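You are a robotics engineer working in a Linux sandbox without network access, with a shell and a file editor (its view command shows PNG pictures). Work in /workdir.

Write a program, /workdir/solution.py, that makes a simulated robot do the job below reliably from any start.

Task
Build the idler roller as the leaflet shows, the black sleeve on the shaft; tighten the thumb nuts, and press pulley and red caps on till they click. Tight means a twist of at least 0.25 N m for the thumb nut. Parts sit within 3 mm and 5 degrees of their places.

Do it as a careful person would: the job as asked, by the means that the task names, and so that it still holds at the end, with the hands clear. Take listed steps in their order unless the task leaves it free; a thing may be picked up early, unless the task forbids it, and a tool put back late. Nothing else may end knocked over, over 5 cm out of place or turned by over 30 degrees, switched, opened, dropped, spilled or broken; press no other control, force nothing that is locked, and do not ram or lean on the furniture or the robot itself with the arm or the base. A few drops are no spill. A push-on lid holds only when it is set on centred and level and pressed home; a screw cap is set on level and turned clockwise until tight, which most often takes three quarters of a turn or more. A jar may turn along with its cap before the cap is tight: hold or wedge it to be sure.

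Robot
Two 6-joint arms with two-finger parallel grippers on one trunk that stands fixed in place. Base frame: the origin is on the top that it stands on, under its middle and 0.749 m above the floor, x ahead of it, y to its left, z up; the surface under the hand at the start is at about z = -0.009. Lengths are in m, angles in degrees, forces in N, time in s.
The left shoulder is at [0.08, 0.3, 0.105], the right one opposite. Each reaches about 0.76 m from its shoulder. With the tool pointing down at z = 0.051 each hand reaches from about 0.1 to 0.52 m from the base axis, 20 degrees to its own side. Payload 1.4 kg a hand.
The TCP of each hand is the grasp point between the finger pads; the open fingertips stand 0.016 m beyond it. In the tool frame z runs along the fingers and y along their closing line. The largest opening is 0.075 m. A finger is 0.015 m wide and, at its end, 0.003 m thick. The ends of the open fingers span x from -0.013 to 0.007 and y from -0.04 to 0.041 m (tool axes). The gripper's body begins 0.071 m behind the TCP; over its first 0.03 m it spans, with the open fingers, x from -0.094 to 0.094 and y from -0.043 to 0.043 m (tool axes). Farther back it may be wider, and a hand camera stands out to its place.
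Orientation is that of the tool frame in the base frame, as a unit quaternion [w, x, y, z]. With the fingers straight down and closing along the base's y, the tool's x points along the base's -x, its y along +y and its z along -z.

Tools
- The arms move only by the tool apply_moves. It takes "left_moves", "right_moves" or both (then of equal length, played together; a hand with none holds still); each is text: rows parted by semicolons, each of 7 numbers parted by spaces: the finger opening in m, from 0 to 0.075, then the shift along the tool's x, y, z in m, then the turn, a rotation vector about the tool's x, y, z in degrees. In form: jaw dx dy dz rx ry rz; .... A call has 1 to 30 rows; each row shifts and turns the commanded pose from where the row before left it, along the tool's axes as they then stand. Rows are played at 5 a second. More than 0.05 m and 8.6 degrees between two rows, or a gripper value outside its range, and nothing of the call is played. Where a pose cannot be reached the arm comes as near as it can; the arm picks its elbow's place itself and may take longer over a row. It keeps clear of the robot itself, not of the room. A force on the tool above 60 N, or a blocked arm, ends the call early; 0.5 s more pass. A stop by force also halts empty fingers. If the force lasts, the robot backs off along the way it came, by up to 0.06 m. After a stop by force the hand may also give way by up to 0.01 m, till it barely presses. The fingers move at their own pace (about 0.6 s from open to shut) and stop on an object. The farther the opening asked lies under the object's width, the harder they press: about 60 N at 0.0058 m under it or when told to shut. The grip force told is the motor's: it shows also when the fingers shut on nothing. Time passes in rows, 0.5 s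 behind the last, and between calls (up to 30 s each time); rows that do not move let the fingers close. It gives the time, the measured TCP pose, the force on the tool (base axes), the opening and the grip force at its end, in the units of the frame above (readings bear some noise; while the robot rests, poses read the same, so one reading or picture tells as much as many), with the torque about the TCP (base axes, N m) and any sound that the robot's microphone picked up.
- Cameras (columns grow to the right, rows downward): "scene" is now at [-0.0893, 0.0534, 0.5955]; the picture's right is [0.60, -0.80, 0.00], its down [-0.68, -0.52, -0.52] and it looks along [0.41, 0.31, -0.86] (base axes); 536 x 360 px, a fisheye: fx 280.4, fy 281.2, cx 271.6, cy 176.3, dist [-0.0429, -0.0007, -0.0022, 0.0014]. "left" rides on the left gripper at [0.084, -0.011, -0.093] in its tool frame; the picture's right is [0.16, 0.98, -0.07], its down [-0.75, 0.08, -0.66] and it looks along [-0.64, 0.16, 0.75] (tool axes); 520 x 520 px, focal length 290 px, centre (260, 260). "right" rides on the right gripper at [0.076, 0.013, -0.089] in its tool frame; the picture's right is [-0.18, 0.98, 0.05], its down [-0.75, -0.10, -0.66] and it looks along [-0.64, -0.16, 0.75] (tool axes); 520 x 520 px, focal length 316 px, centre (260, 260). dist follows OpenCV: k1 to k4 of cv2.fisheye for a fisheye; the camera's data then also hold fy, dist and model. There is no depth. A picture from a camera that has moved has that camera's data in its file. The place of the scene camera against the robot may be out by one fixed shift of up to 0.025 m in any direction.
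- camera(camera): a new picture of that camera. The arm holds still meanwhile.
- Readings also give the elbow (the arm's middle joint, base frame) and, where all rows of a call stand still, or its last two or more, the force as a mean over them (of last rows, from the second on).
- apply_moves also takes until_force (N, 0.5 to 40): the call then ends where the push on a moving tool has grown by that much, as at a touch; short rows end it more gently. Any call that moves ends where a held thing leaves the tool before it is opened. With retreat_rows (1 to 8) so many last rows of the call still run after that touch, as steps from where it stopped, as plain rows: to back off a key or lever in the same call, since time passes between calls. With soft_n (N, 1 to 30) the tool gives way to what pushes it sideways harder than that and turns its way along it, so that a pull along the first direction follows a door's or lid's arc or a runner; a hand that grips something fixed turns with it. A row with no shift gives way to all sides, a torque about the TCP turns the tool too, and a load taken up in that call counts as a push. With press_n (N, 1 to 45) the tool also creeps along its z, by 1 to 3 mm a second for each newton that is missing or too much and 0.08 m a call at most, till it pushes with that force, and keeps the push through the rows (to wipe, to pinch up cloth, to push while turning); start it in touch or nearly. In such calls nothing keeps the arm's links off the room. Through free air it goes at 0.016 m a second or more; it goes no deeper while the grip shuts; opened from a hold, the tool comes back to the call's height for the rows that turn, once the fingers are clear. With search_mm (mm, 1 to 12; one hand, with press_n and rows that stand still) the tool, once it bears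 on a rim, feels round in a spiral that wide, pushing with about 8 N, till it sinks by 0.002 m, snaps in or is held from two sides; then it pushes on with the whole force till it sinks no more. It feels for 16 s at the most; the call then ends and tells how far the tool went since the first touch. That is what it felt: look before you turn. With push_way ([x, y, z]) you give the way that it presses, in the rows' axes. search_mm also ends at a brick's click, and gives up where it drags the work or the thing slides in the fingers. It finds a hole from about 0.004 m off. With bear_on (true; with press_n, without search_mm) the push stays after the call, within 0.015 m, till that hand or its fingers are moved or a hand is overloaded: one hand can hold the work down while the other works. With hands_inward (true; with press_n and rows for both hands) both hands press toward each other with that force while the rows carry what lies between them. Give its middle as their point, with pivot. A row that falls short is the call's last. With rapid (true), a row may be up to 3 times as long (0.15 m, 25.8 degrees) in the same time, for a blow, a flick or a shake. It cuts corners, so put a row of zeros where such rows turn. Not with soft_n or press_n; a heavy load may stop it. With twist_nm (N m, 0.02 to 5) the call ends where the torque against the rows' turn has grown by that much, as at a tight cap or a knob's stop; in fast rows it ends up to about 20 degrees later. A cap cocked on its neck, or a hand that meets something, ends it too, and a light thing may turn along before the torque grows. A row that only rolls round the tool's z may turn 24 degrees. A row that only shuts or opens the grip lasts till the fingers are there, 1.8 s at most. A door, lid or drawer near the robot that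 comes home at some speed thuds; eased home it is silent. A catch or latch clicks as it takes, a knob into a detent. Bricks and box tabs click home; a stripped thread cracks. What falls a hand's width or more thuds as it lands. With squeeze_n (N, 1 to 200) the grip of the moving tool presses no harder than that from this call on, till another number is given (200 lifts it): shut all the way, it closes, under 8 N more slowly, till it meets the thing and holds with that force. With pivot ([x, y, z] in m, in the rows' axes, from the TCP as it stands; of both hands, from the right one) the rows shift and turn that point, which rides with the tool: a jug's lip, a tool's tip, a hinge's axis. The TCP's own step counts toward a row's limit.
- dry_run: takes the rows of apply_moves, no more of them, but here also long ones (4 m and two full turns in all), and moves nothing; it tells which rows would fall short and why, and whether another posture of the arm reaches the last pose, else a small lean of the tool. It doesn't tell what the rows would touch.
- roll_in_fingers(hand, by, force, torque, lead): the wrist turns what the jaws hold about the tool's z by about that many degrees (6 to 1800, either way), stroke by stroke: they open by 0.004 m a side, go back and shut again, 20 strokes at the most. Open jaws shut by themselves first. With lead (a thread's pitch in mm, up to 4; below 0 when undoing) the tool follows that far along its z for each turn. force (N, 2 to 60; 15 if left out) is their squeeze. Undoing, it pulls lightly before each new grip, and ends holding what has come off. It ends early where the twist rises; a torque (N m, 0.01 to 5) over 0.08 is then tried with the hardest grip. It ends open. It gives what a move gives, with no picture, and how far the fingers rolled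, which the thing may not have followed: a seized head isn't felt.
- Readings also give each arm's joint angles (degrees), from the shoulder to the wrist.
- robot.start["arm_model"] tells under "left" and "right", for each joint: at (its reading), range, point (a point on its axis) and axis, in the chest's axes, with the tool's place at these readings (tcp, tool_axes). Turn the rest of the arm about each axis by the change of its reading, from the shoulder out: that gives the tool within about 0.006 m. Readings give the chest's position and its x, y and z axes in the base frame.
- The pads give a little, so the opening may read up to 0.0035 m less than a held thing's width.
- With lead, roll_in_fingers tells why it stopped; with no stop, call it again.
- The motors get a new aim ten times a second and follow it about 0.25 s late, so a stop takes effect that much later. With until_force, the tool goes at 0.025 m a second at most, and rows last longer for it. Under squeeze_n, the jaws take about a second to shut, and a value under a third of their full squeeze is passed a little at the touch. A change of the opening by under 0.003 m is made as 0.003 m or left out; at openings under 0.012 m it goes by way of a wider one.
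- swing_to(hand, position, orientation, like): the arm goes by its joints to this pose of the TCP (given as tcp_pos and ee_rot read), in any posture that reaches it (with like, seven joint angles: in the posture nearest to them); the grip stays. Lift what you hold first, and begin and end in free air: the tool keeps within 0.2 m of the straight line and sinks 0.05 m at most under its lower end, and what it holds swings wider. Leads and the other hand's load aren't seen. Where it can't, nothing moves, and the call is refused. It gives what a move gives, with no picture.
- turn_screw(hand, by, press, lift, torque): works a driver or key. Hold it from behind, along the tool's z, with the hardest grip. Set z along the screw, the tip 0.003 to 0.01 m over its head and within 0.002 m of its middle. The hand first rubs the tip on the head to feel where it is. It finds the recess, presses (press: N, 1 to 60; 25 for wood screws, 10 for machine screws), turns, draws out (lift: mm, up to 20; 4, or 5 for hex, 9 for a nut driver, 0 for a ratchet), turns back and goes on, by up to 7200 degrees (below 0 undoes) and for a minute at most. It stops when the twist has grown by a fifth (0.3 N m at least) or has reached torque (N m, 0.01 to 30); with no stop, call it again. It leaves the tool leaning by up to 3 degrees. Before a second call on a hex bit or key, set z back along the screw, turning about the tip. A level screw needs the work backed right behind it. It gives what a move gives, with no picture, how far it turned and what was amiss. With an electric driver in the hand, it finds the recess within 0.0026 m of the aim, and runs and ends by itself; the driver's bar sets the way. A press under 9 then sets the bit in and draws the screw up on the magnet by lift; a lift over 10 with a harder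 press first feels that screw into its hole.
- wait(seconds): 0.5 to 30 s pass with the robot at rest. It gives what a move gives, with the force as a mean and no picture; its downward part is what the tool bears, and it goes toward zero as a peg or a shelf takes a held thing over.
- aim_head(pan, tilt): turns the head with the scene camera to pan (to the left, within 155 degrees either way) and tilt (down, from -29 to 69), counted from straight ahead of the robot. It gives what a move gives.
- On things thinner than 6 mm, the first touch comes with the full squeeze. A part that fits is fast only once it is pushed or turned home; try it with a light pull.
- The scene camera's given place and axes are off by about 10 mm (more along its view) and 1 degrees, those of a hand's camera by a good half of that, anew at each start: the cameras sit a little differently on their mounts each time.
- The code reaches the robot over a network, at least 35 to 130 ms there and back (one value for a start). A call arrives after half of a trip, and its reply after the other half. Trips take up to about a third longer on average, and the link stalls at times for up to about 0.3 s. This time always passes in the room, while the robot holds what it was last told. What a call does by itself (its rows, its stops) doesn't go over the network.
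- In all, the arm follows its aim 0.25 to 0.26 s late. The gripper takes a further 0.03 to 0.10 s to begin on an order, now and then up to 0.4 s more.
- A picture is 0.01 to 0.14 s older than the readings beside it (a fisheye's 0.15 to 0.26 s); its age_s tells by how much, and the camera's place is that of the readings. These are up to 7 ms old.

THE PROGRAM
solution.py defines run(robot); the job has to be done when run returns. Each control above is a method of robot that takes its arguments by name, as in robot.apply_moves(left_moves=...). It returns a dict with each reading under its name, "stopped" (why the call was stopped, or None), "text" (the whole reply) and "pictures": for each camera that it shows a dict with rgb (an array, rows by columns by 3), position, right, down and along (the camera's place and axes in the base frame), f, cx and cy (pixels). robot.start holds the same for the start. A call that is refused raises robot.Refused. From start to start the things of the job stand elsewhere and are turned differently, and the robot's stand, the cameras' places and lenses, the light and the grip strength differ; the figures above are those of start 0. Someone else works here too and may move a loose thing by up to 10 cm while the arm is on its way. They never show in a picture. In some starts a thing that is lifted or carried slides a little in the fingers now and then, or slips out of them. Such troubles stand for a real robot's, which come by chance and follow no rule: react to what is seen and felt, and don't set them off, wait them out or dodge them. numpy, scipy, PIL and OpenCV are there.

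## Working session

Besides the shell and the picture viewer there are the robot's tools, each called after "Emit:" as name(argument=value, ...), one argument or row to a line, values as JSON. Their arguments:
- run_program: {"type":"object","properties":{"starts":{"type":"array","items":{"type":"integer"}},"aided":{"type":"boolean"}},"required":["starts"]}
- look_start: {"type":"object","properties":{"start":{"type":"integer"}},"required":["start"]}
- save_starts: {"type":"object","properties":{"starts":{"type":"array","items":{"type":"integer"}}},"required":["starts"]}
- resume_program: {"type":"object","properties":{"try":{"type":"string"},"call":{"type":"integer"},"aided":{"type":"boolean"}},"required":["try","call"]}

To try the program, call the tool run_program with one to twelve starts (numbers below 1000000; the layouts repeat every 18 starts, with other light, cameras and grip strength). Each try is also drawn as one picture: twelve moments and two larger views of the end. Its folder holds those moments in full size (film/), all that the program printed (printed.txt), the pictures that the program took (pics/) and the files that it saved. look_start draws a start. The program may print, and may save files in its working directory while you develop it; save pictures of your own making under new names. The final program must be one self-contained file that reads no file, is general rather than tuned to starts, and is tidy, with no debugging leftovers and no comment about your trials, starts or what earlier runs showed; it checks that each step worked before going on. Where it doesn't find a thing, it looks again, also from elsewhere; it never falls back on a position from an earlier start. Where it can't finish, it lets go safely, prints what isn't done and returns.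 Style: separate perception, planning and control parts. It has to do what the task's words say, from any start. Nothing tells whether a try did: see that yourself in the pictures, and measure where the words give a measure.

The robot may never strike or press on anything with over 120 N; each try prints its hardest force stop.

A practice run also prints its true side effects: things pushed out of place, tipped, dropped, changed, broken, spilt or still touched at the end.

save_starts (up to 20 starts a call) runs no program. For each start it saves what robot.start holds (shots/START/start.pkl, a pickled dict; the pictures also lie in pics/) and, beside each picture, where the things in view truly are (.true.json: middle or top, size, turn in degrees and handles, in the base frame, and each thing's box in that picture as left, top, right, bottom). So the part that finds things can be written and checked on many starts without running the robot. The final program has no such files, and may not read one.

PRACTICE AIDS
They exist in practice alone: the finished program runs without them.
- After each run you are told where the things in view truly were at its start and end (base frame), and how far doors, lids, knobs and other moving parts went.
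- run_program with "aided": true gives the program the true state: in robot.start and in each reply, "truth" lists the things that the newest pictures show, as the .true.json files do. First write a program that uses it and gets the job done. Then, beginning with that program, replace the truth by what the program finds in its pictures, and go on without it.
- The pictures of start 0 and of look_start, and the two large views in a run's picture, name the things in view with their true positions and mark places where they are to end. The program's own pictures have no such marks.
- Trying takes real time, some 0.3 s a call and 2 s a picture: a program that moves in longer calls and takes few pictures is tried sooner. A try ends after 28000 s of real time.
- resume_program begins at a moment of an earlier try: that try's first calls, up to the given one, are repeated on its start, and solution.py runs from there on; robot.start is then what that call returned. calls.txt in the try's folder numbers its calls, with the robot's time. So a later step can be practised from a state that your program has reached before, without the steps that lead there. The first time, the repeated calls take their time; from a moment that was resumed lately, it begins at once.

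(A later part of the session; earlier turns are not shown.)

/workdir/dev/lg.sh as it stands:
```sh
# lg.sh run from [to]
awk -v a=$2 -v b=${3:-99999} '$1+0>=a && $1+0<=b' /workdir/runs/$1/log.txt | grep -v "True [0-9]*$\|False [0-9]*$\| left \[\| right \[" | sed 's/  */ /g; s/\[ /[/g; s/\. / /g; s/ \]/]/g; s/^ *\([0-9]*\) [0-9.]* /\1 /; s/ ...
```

```bash
cd /workdir; sh dev/lg.sh 042_start11 0 | cut -c1-170; python dev/show.py 042_start11 6 200 351:-:50 353:-:50 355:-:50 357:-:50 359:-:50 361:-:50
```

```text
350 J [[-2.9, -1.0, -3.7, -1.8, 0.8, 0.2], [8.4, -0.8, -3.0, -1.4, 2.2, -0.2], [0.0, -7.9, -4.9, -1.3, -2.3, 0.7]]
352 ramp ('r', [93.8, 1.2, 31.5]) ('l', [-77.1, -3.3, 34.3]) [-3 4 0.] [2 -2 -1.]
352 4 aim [-0.5 -0.2 -0.8 -1.7 1.1 0.5] got [0 0 -0.1 0 0 0] [0 -0.02 -0.03]
353 ]/90 sle[1 -0.3 33]/90 pul[80.5 -0.9 33]/89
354 ramp ('r', [91.8, 0.6, 31.7]) ('l', [-76.8, -2.7, 34.0]) [-4 8 -1.] [3 -8 1.]
354 10 aim [-1.3 -0.5 -1.9 -4.3 2.9 1.2] got [-0 -0 -0.1 0 0.2 0] [-0.03 -0.04 -0.02]
355 ]/90 sle[1 -0.3 33]/90 pul[80.5 -0.9 33]/90
356 ramp ('r', [90.3, 0.4, 31.7]) ('l', [-75.6, -1.1, 32.3]) [-4 15 -0.] [4 -13 -1.]
356 16 aim [-2.1 -0.7 -3 -6.8 4.6 1.9] got [-0.1 -0 -0.2 0 1.1 0] [0.04 -0.03 -0.02]
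357 ]/90 sle[1 -0.3 33]/90 pul[80.5 -0.9 33]/90
358 ramp ('r', [88.1, -0.2, 29.8]) ('l', [-75.2, 0.2, 30.5]) [-7 20 -1.] [6 -20 0.]
358 22 aim [-2.9 -1 -4.2 -9.4 6.3 2.6] got [-0.1 -0 -0.2 0.3 2 0.1] [0.06 -0.02 -0.04]
359 ]/90 sle[1 -0.3 33]/90 pul[80.5 -0.9 33]/90
360 >> apply_moves {} heard: snap
360 ramp ('r', [78.6, -0.2, 32.7]) ('l', [-70.3, 12.0, 21.8]) [-8 22 -3.] [5 -21 -0.]
360 28 aim [-3.6 -1.3 -5.3 -12 8.1 3.3] got [-0.3 -0 -0.7 0.3 7.1 0.2] [0.13 -0.05 0.01]
361 ]/90 sle[-1.2 -0.7 34]/90 pul[75.4 -0.5 34]/90
361 END cpu 0.23
```

View /workdir/v/a.png

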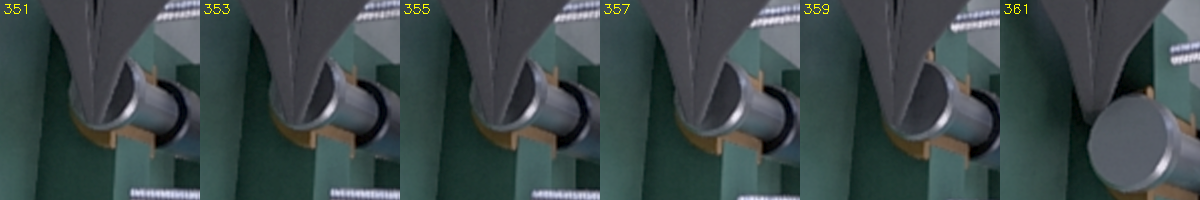

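```bash
cd /workdir && ls src dev && wc -l src/* && cat src/a_*.py src/c_*.py
```

```text
dev:
base0.py
bedfits.pkl
collect007.py
conv007.py
ed.py
eng0.py
fing.pkl
fitbed.py
fitbed2.py
fitfing.py
fitfing2.py
fitfing3.py
fitfing4.py
fitparts.py
harness.py
kin0.py
kinerr.py
kinerr2.py
kinpool.py
layouts.pkl
ld.py
lg.sh
lib.py
obs.pkl
show.py
sum.sh
testdet.py
testhead.py
topview.py
views.pkl
world.py
x0.py
x1.py
x2.py
x3.py
x4.py
x4a.py
x5.py
x6.py
x7.py
x8.py
x9.py

src:
a_geometry.py
b_solids.py
c_parts.py
d_vision.py
e_belief.py
f_planning.py
g_control.py
h_scene.py
i_handling.py
j_job.py
   169 src/a_geometry.py
   205 src/b_solids.py
   162 src/c_parts.py
   442 src/d_vision.py
   271 src/e_belief.py
   277 src/f_planning.py
   243 src/g_control.py
   218 src/h_scene.py
   229 src/i_handling.py
   340 src/j_job.py
  2556 total
"""Builds the idler roller with two arms, guided by the hand cameras.

Lengths are in mm and angles in degrees; poses are 4 x 4 matrices in the base frame.
The file has five parts: models, perception, planning, control and the job.
"""
import functools
import itertools
import re
from collections.abc import Callable
from dataclasses import dataclass

import cv2
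import numpy as np
from numpy.lib.stride_tricks import sliding_window_view
from scipy.linalg import block_diag
from scipy.spatial.distance import cdist
from scipy.spatial.transform import Rotation

cv2.setNumThreads(1)


class Trouble(Exception):
    """A step did not work."""


# ======================================================================================
# Models: geometry
# ======================================================================================

X, Y, Z = np.eye(3)


def norm(v):
    return np.linalg.norm(v, axis=-1)


def unit(v):
    v = np.asarray(v, float)
    return v / np.maximum(norm(v), 1e-12)[..., None]


def rot(vector):
    """Rotation matrix of a rotation vector."""
    return cv2.Rodrigues(np.radians(np.asarray(vector, float)))[0]


def rotvec(matrix):
    return Rotation.from_matrix(matrix[:3, :3]).as_rotvec(degrees=True)


def pose(position=(0, 0, 0), matrix=np.eye(3)):
    result = np.eye(4)
    result[:3, :3], result[:3, 3] = matrix, position
    return result


def turn(vector):
    return pose(matrix=rot(vector))


def inv(frame):
    return pose(-frame[:3, :3].T @ frame[:3, 3], frame[:3, :3].T)


def apply(frame, points):
    return np.asarray(points, float) @ frame[:3, :3].T + frame[:3, 3]


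def shifted(frame, shift):
    return pose(frame[:3, 3] + shift, frame[:3, :3])


def turned(frame, vector, about=None):
    """The frame turned by a rotation vector of the base frame, about a point or itself."""
    about = frame[:3, 3] if about is None else np.asarray(about)
    return pose(about, rot(vector)) @ shifted(frame, -about)


def swing(a, b):
    """The smallest rotation vector that takes direction a to direction b."""
    axis = np.cross(a, b)
    return unit(axis) * np.degrees(np.arctan2(norm(axis), np.dot(a, b)))


def angle(a, b):
    return np.degrees(np.arccos(np.clip(unit(a) @ unit(b), -1, 1)))


def bearing(v):
    return np.degrees(np.arctan2(v[1], v[0]))


def heading(yaw):
    return rot(Z * yaw)[:, 0]


def gap(a, b):
    """Distance and angle between two poses."""
    cosine = (np.sum(a[:3, :3] * b[:3, :3]) - 1) / 2
    return norm(a[:3, 3] - b[:3, 3]), np.degrees(np.arccos(np.clip(cosine, -1, 1)))


def way_in(frame, shift):
    """Poses on a straight way that begins this shift away from the frame and ends at it."""
    return [shifted(frame, shift * share) for share in (1, 0.3, 0)]


def line(a, b, step, turn_step=6.0):
    """Poses on the straight way from a (left out) to b."""
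    shift, vector = b[:3, 3] - a[:3, 3], rotvec(b @ inv(a))
    count = max(1, int(np.ceil(max(norm(shift) / step, norm(vector) / turn_step))))
    return [shifted(turned(a, vector * k / count), shift * k / count) for k in range(1, count + 1)]


# ======================================================================================
# Models: the arms
# ======================================================================================

SIDES = {"left": 1, "right": -1}
OPPOSITE = {"left": "right", "right": "left"}
DOWN = np.diag([-1.0, 1.0, -1.0])
JOINT_LOW = np.array([-148, -88, -88, -178, -88, -118.0])
JOINT_HIGH = np.array([148, 118, 85, -2, 88, 118.0])
JOINT_AXES = (Z, Y, Y, Y, X, Z)
LINKS = ((0, 0, 0), (20, 0, 0), (0, 0, 264), (245, 0, 60), (0, 0, -74), (0, 0, 0))
WRIST_TO_TOOL = pose((-44, 0, -166.3), DOWN)


def arm_base(side):
    return np.array([60.0, 300.0 * SIDES[side], 105.0])


def link_frames(side, joints):
    frames, frame = [], pose(arm_base(side))
    for link, axis, value in zip(LINKS, JOINT_AXES, joints):
        frame = frame @ pose(link, rot(axis * value))
        frames.append(frame)
    return frames


def forward(side, joints):
    return link_frames(side, joints)[-1] @ WRIST_TO_TOOL


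def jacobian(side, joints, point):
    """Shift of a point on the hand, and turn of the hand, for a degree of each joint."""
    frames = link_frames(side, joints)
    axes = np.array([frame[:3, :3] @ axis for frame, axis in zip(frames, JOINT_AXES)])
    levers = point - np.array([frame[:3, 3] for frame in frames])
    return np.hstack([np.radians(np.cross(axes, levers)), axes]).T


def inverse(side, tools):
    """Joint angles for a tool pose, or an array of poses; not a number where out of reach."""
    x, y, z = np.moveaxis((tools @ inv(WRIST_TO_TOOL))[..., :3, 3] - arm_base(side), -1, 0)
    yaw = np.arctan2(y, x)
    a, b, c = np.moveaxis(tools[..., :3, :3] @ DOWN, (-2, -1), (0, 1))
    a, b = np.cos(yaw) * a + np.sin(yaw) * b, np.cos(yaw) * b - np.sin(yaw) * a
    pitch, lean, roll = np.arctan2(a[2], c[2]), np.arcsin(np.clip(-b[2], -1, 1)), np.arctan2(b[0], b[1])
    out = np.hypot(x, y) - LINKS[1][0] - LINKS[4][2] * np.sin(pitch)
    up = z - LINKS[4][2] * np.cos(pitch)
    upper, fore, span = norm(LINKS[2]), norm(LINKS[3]), np.hypot(out, up)
    span = np.where((span > 50) & (span < upper + fore), span, np.nan)
    shoulder = np.arctan2(out, up) - np.arccos((upper**2 + span**2 - fore**2) / (2 * upper * span))
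    elbow = (np.pi - np.arccos((upper**2 + fore**2 - span**2) / (2 * upper * fore))
             - np.arctan2(LINKS[3][0], LINKS[3][2]))
    return np.degrees(np.stack([yaw, shoulder, elbow, pitch - shoulder - elbow, lean, roll], -1))


# ======================================================================================
# Models: the hand and the parts, at their nominal size
# ======================================================================================

TIP = 15.0
FINGER_RAILS = np.array([
    [(7.0, 0.0, TIP), (8.7, 0.9, -11.2), (8.2, 3.6, -51.7), (6.2, 5.3, -63.6)],
    [(7.0, 2.8, TIP), (6.8, 7.8, -11.2), (7.3, 25.1, -51.7), (6.5, 26.0, -63.6)],
    [(-5.1, 1.2, TIP), (-26.2, 4.7, -9.0), (-49.6, 12.4, -35.0), (-79.1, 21.0, -63.0)],
    [(-5.1, 0.0, TIP), (-26.2, 0.7, -9.0), (-49.6, 2.4, -35.0), (-79.1, 6.0, -63.0)]])

PEDESTAL_X, STUD_Y, AXIS_Z, STUD_TOP = 56.8, 28.0, 35.3, 59.8
SHELL_HALF, SHAFT_HALF, HEAD, SLEEVE_HALF, PULLEY_HALF = 15.2, 83.0, 5.0, 40.0, 8.1
EAR, ARCH, NIPPLE_TOP, NUT_HEIGHT, RED_HEIGHT = 11.6, 17.4, 25.1, 20.0, 12.6
TRAY_FLOOR, TRAY_RIM = 4.0, 14.0
LEAFLET_SIZE = (210.0, 96.0, 265.0)     # half width, half depth, height


@functools.lru_cache(maxsize=64)
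def hand_shape(side, opening):
    half, way = opening / 2, SIDES[side]
    fingers = [Finger((FINGER_RAILS + half * Y) * [1, sign, 1]) for sign in (1, -1)]
    plate = Prism(rectangle(-31, 6.6, way * (half - 35.6), way * (half + 23.6)), -69.8, -63.6)
    shape = Shape(fingers + [plate, Prism(rectangle(-80, -8, -47, 47), -110, -72, spacing=20)])
    x, _, z = shape.points.T
    shape.weights *= ((x > -11) | (z > -40)) * (z > -71) * np.where(shape.sharp & (z < -55), 0.4, 1)
    return shape


def mirrored(profile):
    return profile + [(radius, -z) for radius, z in reversed(profile)]


def bed_solids():
    solids = [Prism(rectangle(-99.8, 99.8, -47.8, 47.8), 2.0, 8.7, spacing=4)]
    pedestal = ([(-38.7, 9.3), (38.7, 9.3), (38.7, AXIS_Z)] + arc((0, AXIS_Z), 11.3, 0, -180)
                + [(-38.7, AXIS_Z)])
    for x in (-PEDESTAL_X, PEDESTAL_X):
        solids.append(Prism(pedestal, x - 11.8, x + 11.8, ALONG_X, spacing=2.5))
        solids += [Lathe(rectangle(0, 2.4, AXIS_Z, STUD_TOP), pose((x, y, 0)), facets=20)
                   for y in (-STUD_Y, STUD_Y)]
    return solids


def cap_solids():
    body = ([(38.7, 0.3), (38.7, EAR)] + arc((0, 0), ARCH, 42, 138, 10)
            + [(-38.7, EAR), (-38.7, 0.3)] + arc((0, 0), 11.4, 178.5, 1.5, 12))
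    nipple = [(0, ARCH - 0.2), (2.7, ARCH - 0.2), (2.7, 24.5), (2.1, NIPPLE_TOP), (0, NIPPLE_TOP)]
    holes = [Mouth(3.25, pose((0, y, EAR - 0.25))) for y in (-STUD_Y, STUD_Y)]
    return [Prism(body, -11.8, 11.8, ALONG_X), Lathe(nipple, facets=20)] + holes


def tray_shape(length, width):
    a, b = length / 2, width / 2
    rims = [(-a, a, -b, 3 - b), (-a, a, b - 3, b), (-a, 3 - a, -b, b), (a - 3, a, -b, b)]
    return Shape([Box(-a, a, -b, b, -10, TRAY_FLOOR)] + [Box(*rim, -10, TRAY_RIM) for rim in rims])


def grasps(contact, closing, approach, width, depths, tilts, aside=0.0, awkward=0):
    """Ways to hold a part: (contact point, tool pose from that point, width, awkwardness).

    The fingertips stand a depth beyond the contact, which lies aside along the tool's x.
    """
    axes = np.array([np.cross(closing, approach), closing, approach]).T
    return [(np.array(contact, float), pose(matrix=axes @ rot(Y * tilt)) @ pose((-aside, 0, depth - TIP)),
             width, awkward + rank + (tilt / 60)**2) for tilt in tilts for rank, depth in enumerate(depths)]


SPINS = [turn(Z * spin) for spin in range(0, 360, 10)]
HALF_TURN = [np.eye(4), turn(Z * 180)]
SPINS_AND_FLIPS = SPINS + [turn(X * 180) @ spin for spin in SPINS]
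TILTS = range(-50, 51, 10)


@dataclass(eq=False)
class Kind:
    """A kind of part. Its rests are the turns it can lie in, the usual ones first."""

    name: str
    colour: str
    solids: list
    symmetries: list
    rests: list
    holds: list = ()
    count: int = 1
    usual: int = 1
    support: float = 0.6        # least share of its contour that shows as edges
    size_doubt: float = 0.005   # share by which its apparent size misleads about its distance

    def resize(self, scale):
        self.shape = shape = Shape(self.solids, scale)
        inner = np.random.default_rng(0).uniform(shape.low, shape.high, (1500, 3))
        self.core = inner[shape.distance(inner) < -0.8][:40]
        self.grasps = np.array([pose(contact * scale) @ tool for contact, tool, _, _ in self.holds])
        self.widths = np.array([width * scale for _, _, width, _ in self.holds])
        self.awkward = np.array([awkward for _, _, _, awkward in self.holds])
        return self

    @property
    def round(self):
        return len(self.symmetries) >= len(SPINS)

    def lying(self, rest, yaw, floor):
        """The pose of the part as it lies on a floor point."""
        matrix = rot(Z * yaw) @ rot(rest)
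        points = self.shape.points @ matrix.T
        return pose(floor - np.r_[(matrix @ self.shape.middle)[:2], points[:, 2].min()], matrix)

    def reversed(self, frame):
        """The part end for end, or a shell turned over."""
        return frame @ pose(self.shape.middle, rot((Z if self is SHELL else X) * 180)) @ pose(-self.shape.middle)

    def nearest(self, frame, other):
        """Of the poses that look the same as frame, the one turned most like other."""
        same = frame @ np.array(self.symmetries)
        best = same[np.argmax(np.sum(same[:, :3, :3] * other[:3, :3], (1, 2)))]
        if self.round:
            return pose(best[:3, 3], rot(swing(other[:3, 2], best[:3, 2])) @ other[:3, :3])
        return best


BED = Kind("bed", "green", bed_solids(), HALF_TURN, [X * 0], support=0.45, size_doubt=0.0015)
SHELL = Kind(
    "shell", "bronze",
    [Lathe(mirrored([(7.4, SHELL_HALF), (14.1, SHELL_HALF), (14.85, 14.45), (14.85, 13.3),
                     (14.1, 12.6), (11.0, 12.6)]), half=True)],
    [np.eye(4), turn(Y * 180)], [X * 90, X * -90, X * 0],
    grasps((0, 9, 0), Z, Y, 30.4, (5, 3), TILTS) + grasps((0, 11, 0), Z, -Y, 30.4, (6,), TILTS)
    + grasps((0, 2, 0), X, -Y, 22.0, (1.7,), (0,), aside=-1),
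    count=4, usual=2, support=0.52)
SHAFT = Kind(
    "shaft", "grey",
    [Lathe([(0, -SHAFT_HALF), (10.2, -SHAFT_HALF), (10.9, 0.7 - SHAFT_HALF), (10.9, 4.3 - SHAFT_HALF),
            (10.2, HEAD - SHAFT_HALF), (6.95, HEAD - SHAFT_HALF), (6.95, SHAFT_HALF - 1.2),
            (5.8, SHAFT_HALF), (0, SHAFT_HALF)], spacing=3)],
    SPINS, [X * 90], [hold for way in (Y, -Y) for hold in grasps((0, 0, -3), way, X, 14.0, (6,), TILTS)],
    support=0.45, size_doubt=0.03)
SLEEVE = Kind(
    "sleeve", "grey", [Lathe(mirrored([(7.2, SLEEVE_HALF), (11.6, SLEEVE_HALF), (11.8, 39.8)]), spacing=2.5)],
    SPINS_AND_FLIPS, [X * 90, X * 0],
    grasps((0, 0, 0), Y, X, 24.0, (6,), TILTS, aside=1) + grasps((0, 0, -20), Y, X, 24.0, (6,), TILTS, aside=1, awkward=3))
PULLEY = Kind(
    "pulley", "yellow",
    [Lathe(mirrored([(7.3, 7.3), (8.1, PULLEY_HALF), (19.8, PULLEY_HALF), (20, 7.9), (20, 6),
                     (15.3, 1.4)]), facets=56)],
    SPINS, [X * 90, X * 0], [hold for way in (Y, -Y) for hold in grasps((0, 0, 0), way, X, 40.0, (8, 4), TILTS, aside=-1)])
CAP = Kind(
    "bearing cap", "green", cap_solids(), HALF_TURN, [X * 0, Y * 90],
    grasps((0, -30, 6), X, -Z, 24.0, (4, 2), TILTS), count=2, size_doubt=0.003)
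NUT = Kind(
    "thumb nut", "grey",
    [Lathe([(3.3, 0), (7.3, 0), (7.3, 10.5), (12.45, 11.1), (12.45, 19.2), (11.7, NUT_HEIGHT),
            (3.3, NUT_HEIGHT)])],
    SPINS, [X * 0, X * 90, X * 180], grasps((0, 0, 15.5), Y, -Z, 24.5, (4,), TILTS),
    count=4, size_doubt=0.03)
RED_CAP = Kind(
    "red cap", "red", [Lathe([(0, 0), (7, 0), (7, 9.9), (5, RED_HEIGHT), (0, RED_HEIGHT)], facets=32)],
    SPINS, [X * 0, X * 90, X * 180], grasps((0, 0, 6.5), Y, -Z, 14.0, (3.5, 2), TILTS),
    count=2, support=0.7, size_doubt=0.01)
PARTS = (SHELL, SHAFT, SLEEVE, PULLEY, CAP, NUT, RED_CAP)
```

```bash
cd /workdir && cat src/e_*.py
```

```text
# ======================================================================================
# Perception: what is believed about the arms and the things
# ======================================================================================

LINK_MASSES = ((1, (0, 0, 130), 1.2), (2, (120, 0, 55), 0.9), (3, (20, 0, -65), 0.85), (5, (0, 0, -80), 0.8))
USUAL_TORQUES = np.array([0, 8, 5.5, 0, 0, 0])
SAG = np.array([0, 0.06, 0.11, 0.42, 0.94, 0])     # degrees for each N m that the readings miss
STIFFNESS = np.radians([72, 80, 72, 14, 10, 10])    # N m for each degree that a joint is off its aim


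def push_torques(side, joints, point, force):
    return np.degrees(jacobian(side, joints, point)[:3]).T @ force / 1000


def weight_torques(side, joints):
    frames, torques = link_frames(side, joints), np.zeros(6)
    for link, point, mass in LINK_MASSES:
        rise = np.degrees(jacobian(side, joints, apply(frames[link], point))[2, :link + 1])
        torques[:link + 1] -= rise * mass * 9.81e-3
    return torques


@dataclass(eq=False)
class Thing:
    kind: Kind
    pose: np.ndarray
    place: np.ndarray | None = None     # on the bed, once it is built in

    @property
    def middle(self):
        return apply(self.pose, self.kind.shape.middle)

    @property
    def solid(self):
        return self.kind.shape, self.pose


class Belief:
    """A Kalman filter over the arms' errors, the kit's size, the table's height and the things' poses."""

    WOBBLE = 0.12   # error of a joint that changes as the joint turns

    def __init__(self):
        self.covariance, self.slots, self.values, self.things = np.zeros((0, 0)), {}, {}, []
        for side in SIDES:
            self.add((side, "offsets"), np.zeros(6), spread((2.5, 2, 2), (2.5, 2.5, 3)))
            self.add((side, "wobble"), np.zeros(6), spread(self.WOBBLE, self.WOBBLE))
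            self.add((side, "base"), pose(arm_base(side), rot(Y * -1.2)), spread(4, (0.2, 0.4, 0.1)))
            self.add((side, "hand"), np.eye(4), spread(1.2, 0.4))
        self.add("scale", np.array([0.975]), [[0.035**2]])
        self.add("table", np.array([-5.0]), [[6.0**2]])
        self.resize()
        self.bed = Thing(BED, np.eye(4))

    @property
    def scale(self):
        return self.values["scale"][0]

    @property
    def table(self):
        return self.values["table"][0]

    def all(self, kind):
        return [thing for thing in self.things if thing.kind is kind]

    def loose(self, kinds=PARTS):
        return [thing for thing in self.things if thing.kind in kinds and thing.place is None]

    def resize(self):
        for kind in (BED, *PARTS):
            kind.resize(self.scale)

    def add(self, key, value, covariance):
        size = len(self.covariance)
        self.slots[key], self.values[key] = slice(size, size + len(covariance)), value
        self.covariance = block_diag(self.covariance, covariance)

    def joint_errors(self, side, joints):
        return (self.values[side, "offsets"] + self.values[side, "wobble"]
                + SAG * (weight_torques(side, joints) - USUAL_TORQUES))

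    def stand(self, side):
        return self.values[side, "base"] @ pose(-arm_base(side))

    def tool(self, side, joints):
        """Where the hand truly is at these joint readings."""
        return self.stand(side) @ forward(side, joints + self.joint_errors(side, joints)) @ self.values[side, "hand"]

    def rough_joints(self, side, tools):
        nominal = inv(self.stand(side)) @ tools @ inv(self.values[side, "hand"])
        return inverse(side, nominal) - self.values[side, "offsets"]

    def joints(self, side, tool):
        """The joint readings at which the hand truly is at this pose."""
        rough = self.rough_joints(side, tool)
        if np.isnan(rough).any():
            raise Trouble("a pose is out of reach")
        return rough + self.values[side, "offsets"] - self.joint_errors(side, rough)

    def arm_moved(self, side, travel):
        slot, kept = self.slots[side, "wobble"], np.exp(-travel / 10)
        self.values[side, "wobble"] *= kept
        self.covariance[slot] *= kept[:, None]
        self.covariance[:, slot] *= kept
        self.covariance[slot, slot] += np.diag(self.WOBBLE**2 * (1 - kept**2))

    def put(self, thing, frame, doubt=spread(40, 20)):
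        """Forgets where the thing was."""
        if thing not in self.slots:
            self.add(thing, None, doubt)
        if thing not in self.things:
            self.things.append(thing)
        thing.pose, thing.place, slot = frame, None, self.slots[thing]
        self.covariance[slot] = self.covariance[:, slot] = 0
        self.covariance[slot, slot] = doubt

    def shake(self, thing, shift, yaw):
        """The thing may have slid over the table by about this much."""
        slot = self.slots[thing]
        self.covariance[slot, slot] += spread((shift, shift, 0), (0, 0, yaw))

    def mount(self, thing, place):
        """From now on the thing goes with the bed."""
        thing.pose, thing.place = self.bed.pose @ place, place

    def matrix(self, slopes):
        result = np.zeros((len(next(iter(slopes.values()))), len(self.covariance)))
        for key, slope in slopes.items():
            result[:, self.slots[key]] = slope
        return result

    def doubt(self, slopes):
        return slopes @ self.covariance @ slopes.T

    def learn(self, slopes, before, change, after=0):
        """A quantity with these slopes and the covariance before is now changed, with the one after."""
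        gain = self.covariance @ slopes.T @ np.linalg.inv(before)
        self.covariance -= gain @ (before - after) @ gain.T
        self.covariance = (self.covariance + self.covariance.T) / 2
        step = gain @ change
        for key, slot in self.slots.items():
            if isinstance(key, Thing):
                key.pose = moved(key.pose, step[slot])
            elif self.values[key].ndim == 2:
                self.values[key] = moved(self.values[key], step[slot])
            else:
                self.values[key] = self.values[key] + step[slot]
        for thing in self.things:
            if thing.place is not None:
                self.mount(thing, thing.place)
        if abs(self.scale - BED.shape.scale) > 0.0004:
            self.resize()

    def constrain(self, slopes, change, noise):
        slopes = self.matrix(slopes)
        self.learn(slopes, self.doubt(slopes) + noise, change)

    def lay(self, thing, resting, height_doubt, tilt_doubt):
        """The thing has the height over the table and the tilt of this resting pose."""
        self.constrain({thing: np.eye(6)[2:5], "table": [[-1], [0], [0]]}, difference(resting, thing.pose)[2:5],
                       block_diag(height_doubt**2, tilt_doubt[3:5, 3:5]))

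    def tie(self, thing, place, doubt):
        """The thing is about at this place on the bed."""
        self.put(thing, self.bed.pose @ place)
        self.constrain({thing: np.eye(6), self.bed: -lever(thing.pose, self.bed.pose)}, np.zeros(6), doubt)

    def hand_slopes(self, side, joints, frame):
        """How the place of a pose, as reckoned through this arm, depends on the arm's errors."""
        tool, by_joints = self.tool(side, joints), jacobian(side, joints + self.values[side, "offsets"], frame[:3, 3])
        return {(side, "offsets"): -by_joints, (side, "wobble"): -by_joints,
                (side, "base"): -lever(frame, self.values[side, "base"]),
                (side, "hand"): -lever(frame, tool) @ np.kron(np.eye(2), tool[:3, :3])}

    def sight(self, side, joints, eye, thing):
        """Slopes and covariance of the pose at which a hand camera should see the thing."""
        ray = np.r_[thing.pose[:3, 3] - eye, 0, 0, 0][:, None]
        slopes = self.matrix({**self.hand_slopes(side, joints, thing.pose), thing: np.eye(6),
                              "scale": -ray / self.scale})
        return slopes, self.doubt(slopes) + ray @ ray.T * thing.kind.size_doubt**2 + spread(0.15, 12 / thing.kind.shape.radius)


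class Eyes:
    """Takes pictures with the hand cameras and keeps the belief up to date."""

    def __init__(self, robot, belief):
        self.robot, self.belief, self.mounts, self.whites = robot, belief, {}, {}

    def shot(self, camera):
        return self.robot.camera(camera=camera)["pictures"][camera]

    def finger_picture(self, arm):
        """A picture with the stated camera pose in the tool frame."""
        data = self.shot(arm.side)
        mount = inv(forward(arm.side, arm.motors)) @ camera_frame(data)
        return Picture(data["rgb"], data["f"], (data["cx"], data["cy"]), mount)

    def picture(self, arm):
        picture = self.finger_picture(arm)
        picture.white = self.whites[arm.side]
        self.locate(picture, arm)
        return picture

    def locate(self, picture, arm):
        tool = arm.tool
        picture.camera = tool @ self.mounts[arm.side]
        picture.blockers = [(hand_shape(arm.side, round(arm.width)), tool)]
        for thing, grip in arm.held.items():
            thing.pose = tool @ grip.pose

    def in_front_of(self, picture, thing):
        """The other things that may hide a part of this one."""
        def cone(other):
            return np.degrees(np.arcsin(min(1, other.kind.shape.radius / norm(other.middle - picture.eye))))

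        return [other.solid for other in self.belief.things if other is not thing
                and angle(other.middle - picture.eye, thing.middle - picture.eye) < cone(other) + cone(thing)]

    def match(self, picture, thing, doubt, starts=()):
        """The thing's fit in the picture, if it is seen about where it is believed to be."""
        def surprise(fit):
            change = difference(fit.pose, thing.pose)
            return change @ np.linalg.solve(doubt, change)

        blockers = self.in_front_of(picture, thing)
        across = np.cross(np.eye(3), unit(thing.middle - picture.eye))
        reach = min(45, 1.5 + 2.5 * np.sqrt(np.trace(across @ doubt[:3, :3] @ across.T)))
        fits = [refine(picture, thing.kind.shape, start, thing.pose, doubt, blockers) for start in starts]
        fit = max(fits or [track(picture, thing.kind, thing.pose, doubt, reach, blockers)],
                  key=lambda fit: fit.support - 0.004 * surprise(fit))
        seen = (fit.support > 0.85 * thing.kind.support and fit.shown > (0.05 if thing.kind is SHAFT else 0.15) and surprise(fit) < 60
                and (thing.kind.colour == "grey" or looks_like(picture, thing.kind, fit.pose, blockers)))
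        return fit if seen else None

    def follow(self, picture, arm, thing, *starts):
        """Whether a thing that is not in the hand is seen; if so, the belief learns from it."""
        slopes, doubt = self.belief.sight(arm.side, arm.joints, picture.eye, thing)
        fit = self.match(picture, thing, doubt, starts)
        if fit:
            self.belief.learn(slopes, doubt, difference(fit.pose, thing.pose), fit.covariance)
            self.locate(picture, arm)
        return fit

    def other_way_round(self, picture, thing, fit):
        """The pose of a loose shaft or shell if it matches the picture better the other way round."""
        if thing.kind not in (SHAFT, SHELL):
            return None
        start = thing.kind.reversed(thing.pose)
        doubt = spread(3, (1, 1, 3))
        if thing.kind is SHELL:
            start = turned(start, swing(start[:3, 1], Z * np.sign(start[2, 1])), thing.middle)
            doubt += spread(0, (0, 0, 15 * (start[2, 1] < 0)), start)
        other = track(picture, thing.kind, start, doubt, 8, self.in_front_of(picture, thing))
        better = other.shown > 0.6 and other.support > max(thing.kind.support, fit.support + 0.07 if fit else 0)
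        return other.pose if better else None

    def follow_held(self, picture, arm, thing):
        """Whether a held thing is seen; if so, its pose in the fingers is corrected."""
        tool = arm.tool
        axes = np.kron(np.eye(2), tool[:3, :3])
        doubt = axes @ arm.held[thing].covariance @ axes.T
        fit, slid = (self.match(picture, thing, doubt + spread(shift, tilt, tool))
                     for shift, tilt in ((0.1, 0.2), ((3, 0.3, 3), (1, 8, 1))))
        if slid and (not fit or slid.support > fit.support + 0.03):
            fit = slid
        if fit:
            arm.held[thing] = Fit(inv(tool) @ fit.pose, axes.T @ fit.covariance @ axes)
            self.locate(picture, arm)
        return fit
```

```bash
cd /workdir && cat src/f_*.py
```

```text
# ======================================================================================
# Planning
# ======================================================================================

BODY_BALLS = np.array([(-84, y, -84, 28) for y in (-33, 0, 33)]
                      + [(x, y, -84, 28) for x in (-56, -28, -4) for y in (-33, 33)]
                      + [(x, y, -95, 24) for x in (15, 45, 78) for y in (-14, 14)]
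                      + [(-44, 0, -128, 40), (-44, 0, -166, 44)], float)
POLE_RADIUS, ARMS_APART, LOOK_HEIGHT = 60.0, 20.0, 45.0
WIDE_OPEN, GAP_TO_TAKE, GAP_TO_LEAVE, GAP_TO_PUSH = 75.0, 11.0, 8.0, 4.0
HARDEST_PUSH = 52
STOPOVER_COST, MOST_STOPOVERS = 4.0, 2
PARKED = np.array([0, -10, 22, -12, 0, 0.0])


@functools.lru_cache(maxsize=None)
def hand_balls(opening):
    """Centres and radii of balls that stand for the hand; those on the fingers are mere points."""
    heights = TIP - np.r_[0:30:2.5, 30:79:8]
    finger = np.array([[np.interp(z, rail[::-1, 2], rail[::-1, k]) for k in range(3)] + [0]
                       for rail in [*FINGER_RAILS, *(FINGER_RAILS[:2] + FINGER_RAILS[:1:-1]) / 2] for z in heights])
    finger[:, 1] += opening / 2
    return np.vstack([finger, finger * [1, -1, 1, 1], BODY_BALLS])


def arm_balls(side, joints):
    shoulder, elbow, wrist = (frame[:3, 3] for frame in link_frames(side, joints)[1:4])
    links = ((wrist, elbow), (elbow, shoulder), (shoulder, arm_base(side) * [1, 1, 0]))
    return np.array([[*(a + (b - a) * share), 45] for a, b in links for share in (0, 0.2, 0.4, 0.6, 0.8)])


def joint_margin(joints):
    return np.nan_to_num(np.minimum(joints - JOINT_LOW, JOINT_HIGH - joints).min(-1), nan=-90)


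def joint_path(waypoints, pace=1.0):
    """Joint angles in steps of about a row, from the first waypoint (left out) through the others."""
    path = []
    for a, b in zip(waypoints, waypoints[1:]):
        count = max(1, int(np.ceil(norm((b - a) / [4.5, 5, 6, 7, 7, 7]) / pace)))
        path += [a + (b - a) * k / count for k in range(1, count + 1)]
    return path


@dataclass
class Errand:
    """A part is to be held at these poses in turn; the wish rates the hand's poses at the last one."""

    stations: list
    sides: tuple = tuple(SIDES)
    wish: Callable = lambda tools: 0


@dataclass
class Leg:
    """Which hand takes which thing how, and where it lays it down if it cannot run the errand itself."""

    thing: Thing
    side: str
    grasp: np.ndarray
    width: float
    stopover: Errand | None


class Planner:
    """Chooses hand poses and ways that keep clear of everything known."""

    def __init__(self, belief, arms):
        self.belief, self.arms = belief, arms
        self.furniture = []     # (shape, pose over the table) of what never moves

    def fixed_solids(self):
        return [(shape, shifted(frame, Z * self.belief.table)) for shape, frame in self.furniture]

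    def room(self, balls, ignored=()):
        """The distance of each ball from all that stands on the table, where that is small."""
        points, radii = balls[..., :3], balls[..., 3]
        distance = norm(points[..., :2]) - POLE_RADIUS
        for shape, frame in [thing.solid for thing in self.belief.things if thing not in ignored] + self.fixed_solids():
            local = apply(inv(frame), points)
            near = norm(local - np.clip(local, shape.low, shape.high)) < radii + 30
            if near.any():
                distance[near] = np.minimum(distance[near], shape.distance(local[near]))
        return distance - radii

    def placed(self, side, joints, balls):
        """Balls that ride on the hand, followed by those of the arm, in the base frame."""
        return np.vstack([np.c_[apply(self.belief.tool(side, joints), balls[:, :3]), balls[:, 3]],
                          arm_balls(side, joints + self.belief.values[side, "offsets"])])

    def clearance(self, side, joints, opening, held={}, ignored=(), others=None):
        """Least distance from anything else, for each of a list of joint angles.

        The other arm counts where it stands, or else at each of the joint angles in others.
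        """
        balls = hand_balls(round(opening))
        for thing, grip in held.items():
            points = thing.kind.shape.points
            points = apply(grip.pose, points[::len(points) // 50 + 1])
            balls = np.vstack([balls, np.c_[points, np.zeros(len(points))]])
        balls = np.array([self.placed(side, each, balls)[:-7] for each in joints])
        distance = np.minimum(self.room(balls, [*held, *ignored]), balls[..., 2] - balls[..., 3] - self.belief.table)
        other = self.arms[OPPOSITE[side]]
        hand = np.vstack([hand_balls(round(other.width))[:-len(BODY_BALLS):5] + [0, 0, 0, 6], BODY_BALLS])
        for each in [other.joints] if others is None else others:
            theirs = self.placed(other.side, each, hand)
            apart = (cdist(balls[..., :3].reshape(-1, 3), theirs[:, :3]) - theirs[:, 3]).min(1)
            distance = np.minimum(distance, apart.reshape(distance.shape) - balls[..., 3] - ARMS_APART)
        return distance.min(1)

    def strain(self, side, tools):
        """How awkward each hand pose is for the arm; infinite where it cannot be reached."""
        joints = self.belief.rough_joints(side, tools)
        margin = joint_margin(joints)
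        body = tools[..., :3, :3] @ BODY_BALLS[:, :3].T + tools[..., :3, 3:]
        from_base = np.linalg.norm(body[..., :2, :] - arm_base(side)[:2, None], axis=-2).min(-1)
        strain = ((np.maximum(12 - margin, 0) / 5)**2 + (np.maximum(170 - from_base, 0) / 25)**2
                  + (np.maximum(-45 - joints[..., 2], 0) / 8)**2 + (joints[..., 5] / 200)**2
                  + 6 * (1 + tools[..., 2, 2]))
        above = (body[..., 2, :] - BODY_BALLS[:, 3]).min(-1) - self.belief.table
        return np.where((margin > 3) & (from_base > 115) & (joints[..., 2] > -64) & (above > 2), strain, np.inf)

    def choose(self, side, ways, opening, ignored=(), extra=0, others=(), tries=60):
        """The cost and index of the best of some ways, each a row of hand poses."""
        costs, best = self.strain(side, np.array(ways)).mean(1) + extra, (np.inf, None)
        for index in np.argsort(costs)[:tries]:
            if costs[index] >= best[0]:
                break
            joints = [self.belief.joints(side, tool) for tool in ways[index]]
            clearance = self.clearance(side, joints, opening, ignored=ignored, others=others).min()
            if clearance > -1:
                best = min(best, (costs[index] + max(4 - clearance, 0)**2 / 4, index), key=lambda each: each[0])
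        return best

    def reach(self, side, thing, errand, grasp, opening):
        """The cost of an errand by this grasp, and the best of the turns that leave the thing looking the same."""
        if side not in errand.sides:
            return np.inf, None
        turns = np.array(thing.kind.symmetries)
        ways = np.array(errand.stations) @ turns[:, None] @ grasp
        cost, index = self.choose(side, ways, opening, [thing], errand.wish(ways[:, -1]), tries=16)
        return cost, None if index is None else turns[index]

    def stopovers(self, kind, holds):
        """Poses in which a part can lie on the free table between the arms, and the strain of each hold there."""
        spots = np.array([(x, y, self.belief.table) for x in range(120, 481, 30) for y in range(-150, 151, 30)])
        room = self.room(np.c_[spots + Z * 5, np.full(len(spots), kind.shape.radius + 20)])
        remote = norm((spots[:, :2] - [200, 0]) * [0.4, 1]) - 4 * np.minimum(room, 25) + 1000 * (room < 0)
        frames, strains = [], []
        for rank, rest in enumerate(kind.rests):
            lying = kind.lying(rest, 0, np.zeros(3))
            floors = np.array([pose(spot, rot(Z * yaw)) for spot in spots[np.argsort(remote)[:12]] for yaw in range(0, 360, 20)])
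            table = np.full((len(floors), len(holds)), np.inf)
            for column, (side, grasp, width) in enumerate(holds):
                tools = lying @ np.array(kind.symmetries) @ grasp
                balls = hand_balls(round(width + GAP_TO_TAKE))
                tools = tools[(tools[:, 2, :3] @ balls[:, :3].T + tools[:, 2, 3:] - balls[:, 3]).min(1) > 0]
                if len(tools):
                    table[:, column] = self.strain(side, floors[:, None] @ tools).min(1)
            frames += list(floors @ lying)
            strains.append(table + 5 * (rank >= kind.usual))
        return frames, np.vstack(strains)

    def first_leg(self, things, errand):
        """How the cheapest way begins to run an errand with one of these things, which are all alike."""
        kind = things[0].kind
        holds = [(side, grasp, width) for side in SIDES for grasp, width in zip(kind.grasps, kind.widths)]
        awkward = np.tile(kind.awkward, len(SIDES))

        def taking(thing, frame, hold):
            side, grasp, width = holds[hold]
            return self.reach(side, thing, Errand(way_in(frame, Z * LOOK_HEIGHT)), grasp, width + GAP_TO_TAKE)

        ending = awkward + [self.reach(side, things[0], errand, grasp, width + GAP_TO_LEAVE)[0] for side, grasp, width in holds]
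        starting = np.array([[taking(thing, thing.pose, hold)[0] for hold in range(len(holds))] for thing in things])
        frames, strains = self.stopovers(kind, holds)
        for _ in range(200):
            to_go = ending
            for _ in range(MOST_STOPOVERS):
                onward = strains + to_go
                through = awkward + strains + STOPOVER_COST + onward.min(1, keepdims=True)
                to_go = np.minimum(ending, through.min(0))
            which, hold = np.unravel_index(np.argmin(starting + to_go), starting.shape)
            if not np.isfinite(starting[which, hold] + to_go[hold]):
                break
            thing, stop, (side, grasp, width) = things[which], through[:, hold].argmin(), holds[hold]
            direct = ending[hold] <= to_go[hold]
            blocked = [each for each in (hold, onward[stop].argmin()) if not direct and taking(thing, frames[stop], each)[1] is None]
            if not blocked:
                thing.pose = thing.pose @ taking(thing, thing.pose, hold)[1]
                return Leg(thing, side, grasp, width, None if direct else Errand(way_in(frames[stop], Z * 25)))
            strains[stop, blocked] = np.inf
        raise Trouble(f"no hand can bring the {kind.name} to its place")

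    def view(self, side, mount, point, distance, yaw=0, pitch=15):
        """A hand pose whose camera sees the point in front of the fingers; yaw is from the arm's own."""
        outward = bearing(point - arm_base(side))
        tools, extra = [], []
        for tilt, spin, ahead, share in itertools.product(range(0, 61, 5), range(-100, 101, 20), (22, 30), (1, 0.85, 1.2)):
            seen = mount[:3, 3] + rot(Y * -ahead) @ Z * distance * share
            tools.append(pose(point, rot(Z * outward) @ rot(Y * -tilt) @ rot(Z * spin) @ DOWN) @ pose(-seen))
            extra.append(((tilt - pitch) / 15)**2 + ((spin - yaw) / 30)**2 + (ahead > 22) + (share != 1))
        low = np.array(tools)[:, 2, 3] < point[2] + 0.25 * distance
        _, index = self.choose(side, [way_in(tool, Z * -20) for tool in tools], WIDE_OPEN, extra=np.where(low, np.inf, extra))
        return None if index is None else tools[index]

    def pushing(self, side, point, way, opening, others):
        """A hand pose whose fingertips stand just before a face at this point, and can push it hard along a way."""
        corners = np.array([(x, y * (opening / 2 + 1), TIP) for x in (-5, 7) for y in (-1, 1)])
        tools = []
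        for rise, yaw in itertools.product(range(15, 90, 5), range(0, 360, 10)):
            along = heading(bearing(way) + yaw) * np.cos(np.radians(rise)) - Z * np.sin(np.radians(rise))
            if angle(along, way) > (35 if way[2] < -0.5 else 70):
                continue
            for roll in range(0, 360, 180 if opening else 20):
                closing = rot(along * roll) @ unit(np.cross(way, along))
                axes = np.array([np.cross(closing, along), closing, along]).T
                ahead = corners @ axes.T @ way
                foremost = axes @ np.average(corners, 0, np.exp(ahead / 2))
                tools.append(pose(point - foremost - way * (ahead.max() - foremost @ way + GAP_TO_PUSH), axes))
        tools = np.array(tools)
        tools, extra = tools[np.isfinite(self.strain(side, tools))], []
        for tool, joints in zip(tools, self.belief.rough_joints(side, tools)):
            torques = push_torques(side, joints, point, way * HARDEST_PUSH)
            give = torques * (1 / STIFFNESS + SAG)
            extra.append(4 * np.radians(give) @ torques - 6 * tool[2, 2] if joint_margin(joints + give) > 2 else np.inf)
        ways = [[shifted(tool, Z * 5 - 20 * way), tool] for tool in tools]
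        index = self.choose(side, ways, opening, extra=np.array(extra), others=others, tries=400)[1] if ways else None
        return None if index is None else tools[index]

    def stroke(self, side, frames, grasp):
        """The longest row of turns, clockwise, through which a hand can spin a thing at each of these poses."""
        spins = bearing(frames[0][:3, 3] - arm_base(side)) - bearing(-(frames[0] @ grasp)[:3, 0]) + np.arange(112, -113, -8)
        turns = np.array([turn(Z * spin) for spin in spins])
        able = self.strain(side, np.array(frames) @ turns[:, None] @ grasp).max(1) < 8
        rows = [list(row) for can, row in itertools.groupby(range(len(spins)), lambda index: able[index]) if can]
        return turns[max(rows, key=len, default=[])]

    def parking(self, side):
        """Joint angles at which the arm stands folded and out of the other's way."""
        options = [PARKED + [SIDES[side] * yaw, 0, 0, 0, 0, 0] for yaw in (60, 80, 100, 120, 140, 40, 20, 0)]
        return options[np.argmax(np.minimum(self.clearance(side, options, WIDE_OPEN), 28))]

    def route(self, arm, goal, margin=20.0):
        """A joint path to the goal angles."""
        start, opening = arm.joints, max(arm.width, arm.opening)
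        at_start, at_goal = self.clearance(arm.side, [start, goal], opening, arm.held)
        if at_goal < -2 or joint_margin(goal) < 0:
            raise Trouble(f"the {arm.side} arm has no room where it should go")

        def shortfall(vias):
            path = joint_path([start, *vias, goal], 0.4)
            gone = np.cumsum(norm(np.diff([forward(arm.side, each)[:3, 3] for each in [start, *path]], axis=0)))
            wanted = np.minimum(np.minimum(at_start - 2 + 0.1 * gone, at_goal - 2 + 0.1 * (gone[-1] - gone)), margin)
            return np.max(wanted - self.clearance(arm.side, path, opening, arm.held))

        def ways():
            yield []
            for lift in (4, 8, 13, 20, 30):
                yield [each - [0, lift, 0, 0, 0, 0] for each in (start, goal)]
            random = np.random.default_rng(0)
            for _ in range(40):
                a, b = (each - [0, random.uniform(0, 20), random.uniform(-3, 8), 0, 0, 0] for each in (start, goal))
                drawn_in = random.uniform(0, 1) * np.array([0, 1, 1, 1, 1, 0])
                yield [a, a + (PARKED - a) * drawn_in, b + (PARKED - b) * drawn_in, b]

        tried = []
        for vias in ways():
            tried.append((shortfall(vias), vias))
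            if tried[-1][0] <= 0:
                break
        worst, vias = min(tried, key=lambda each: each[0])
        if worst > 10:
            raise Trouble(f"no free way for the {arm.side} arm")
        return joint_path([start, *vias, goal])
```

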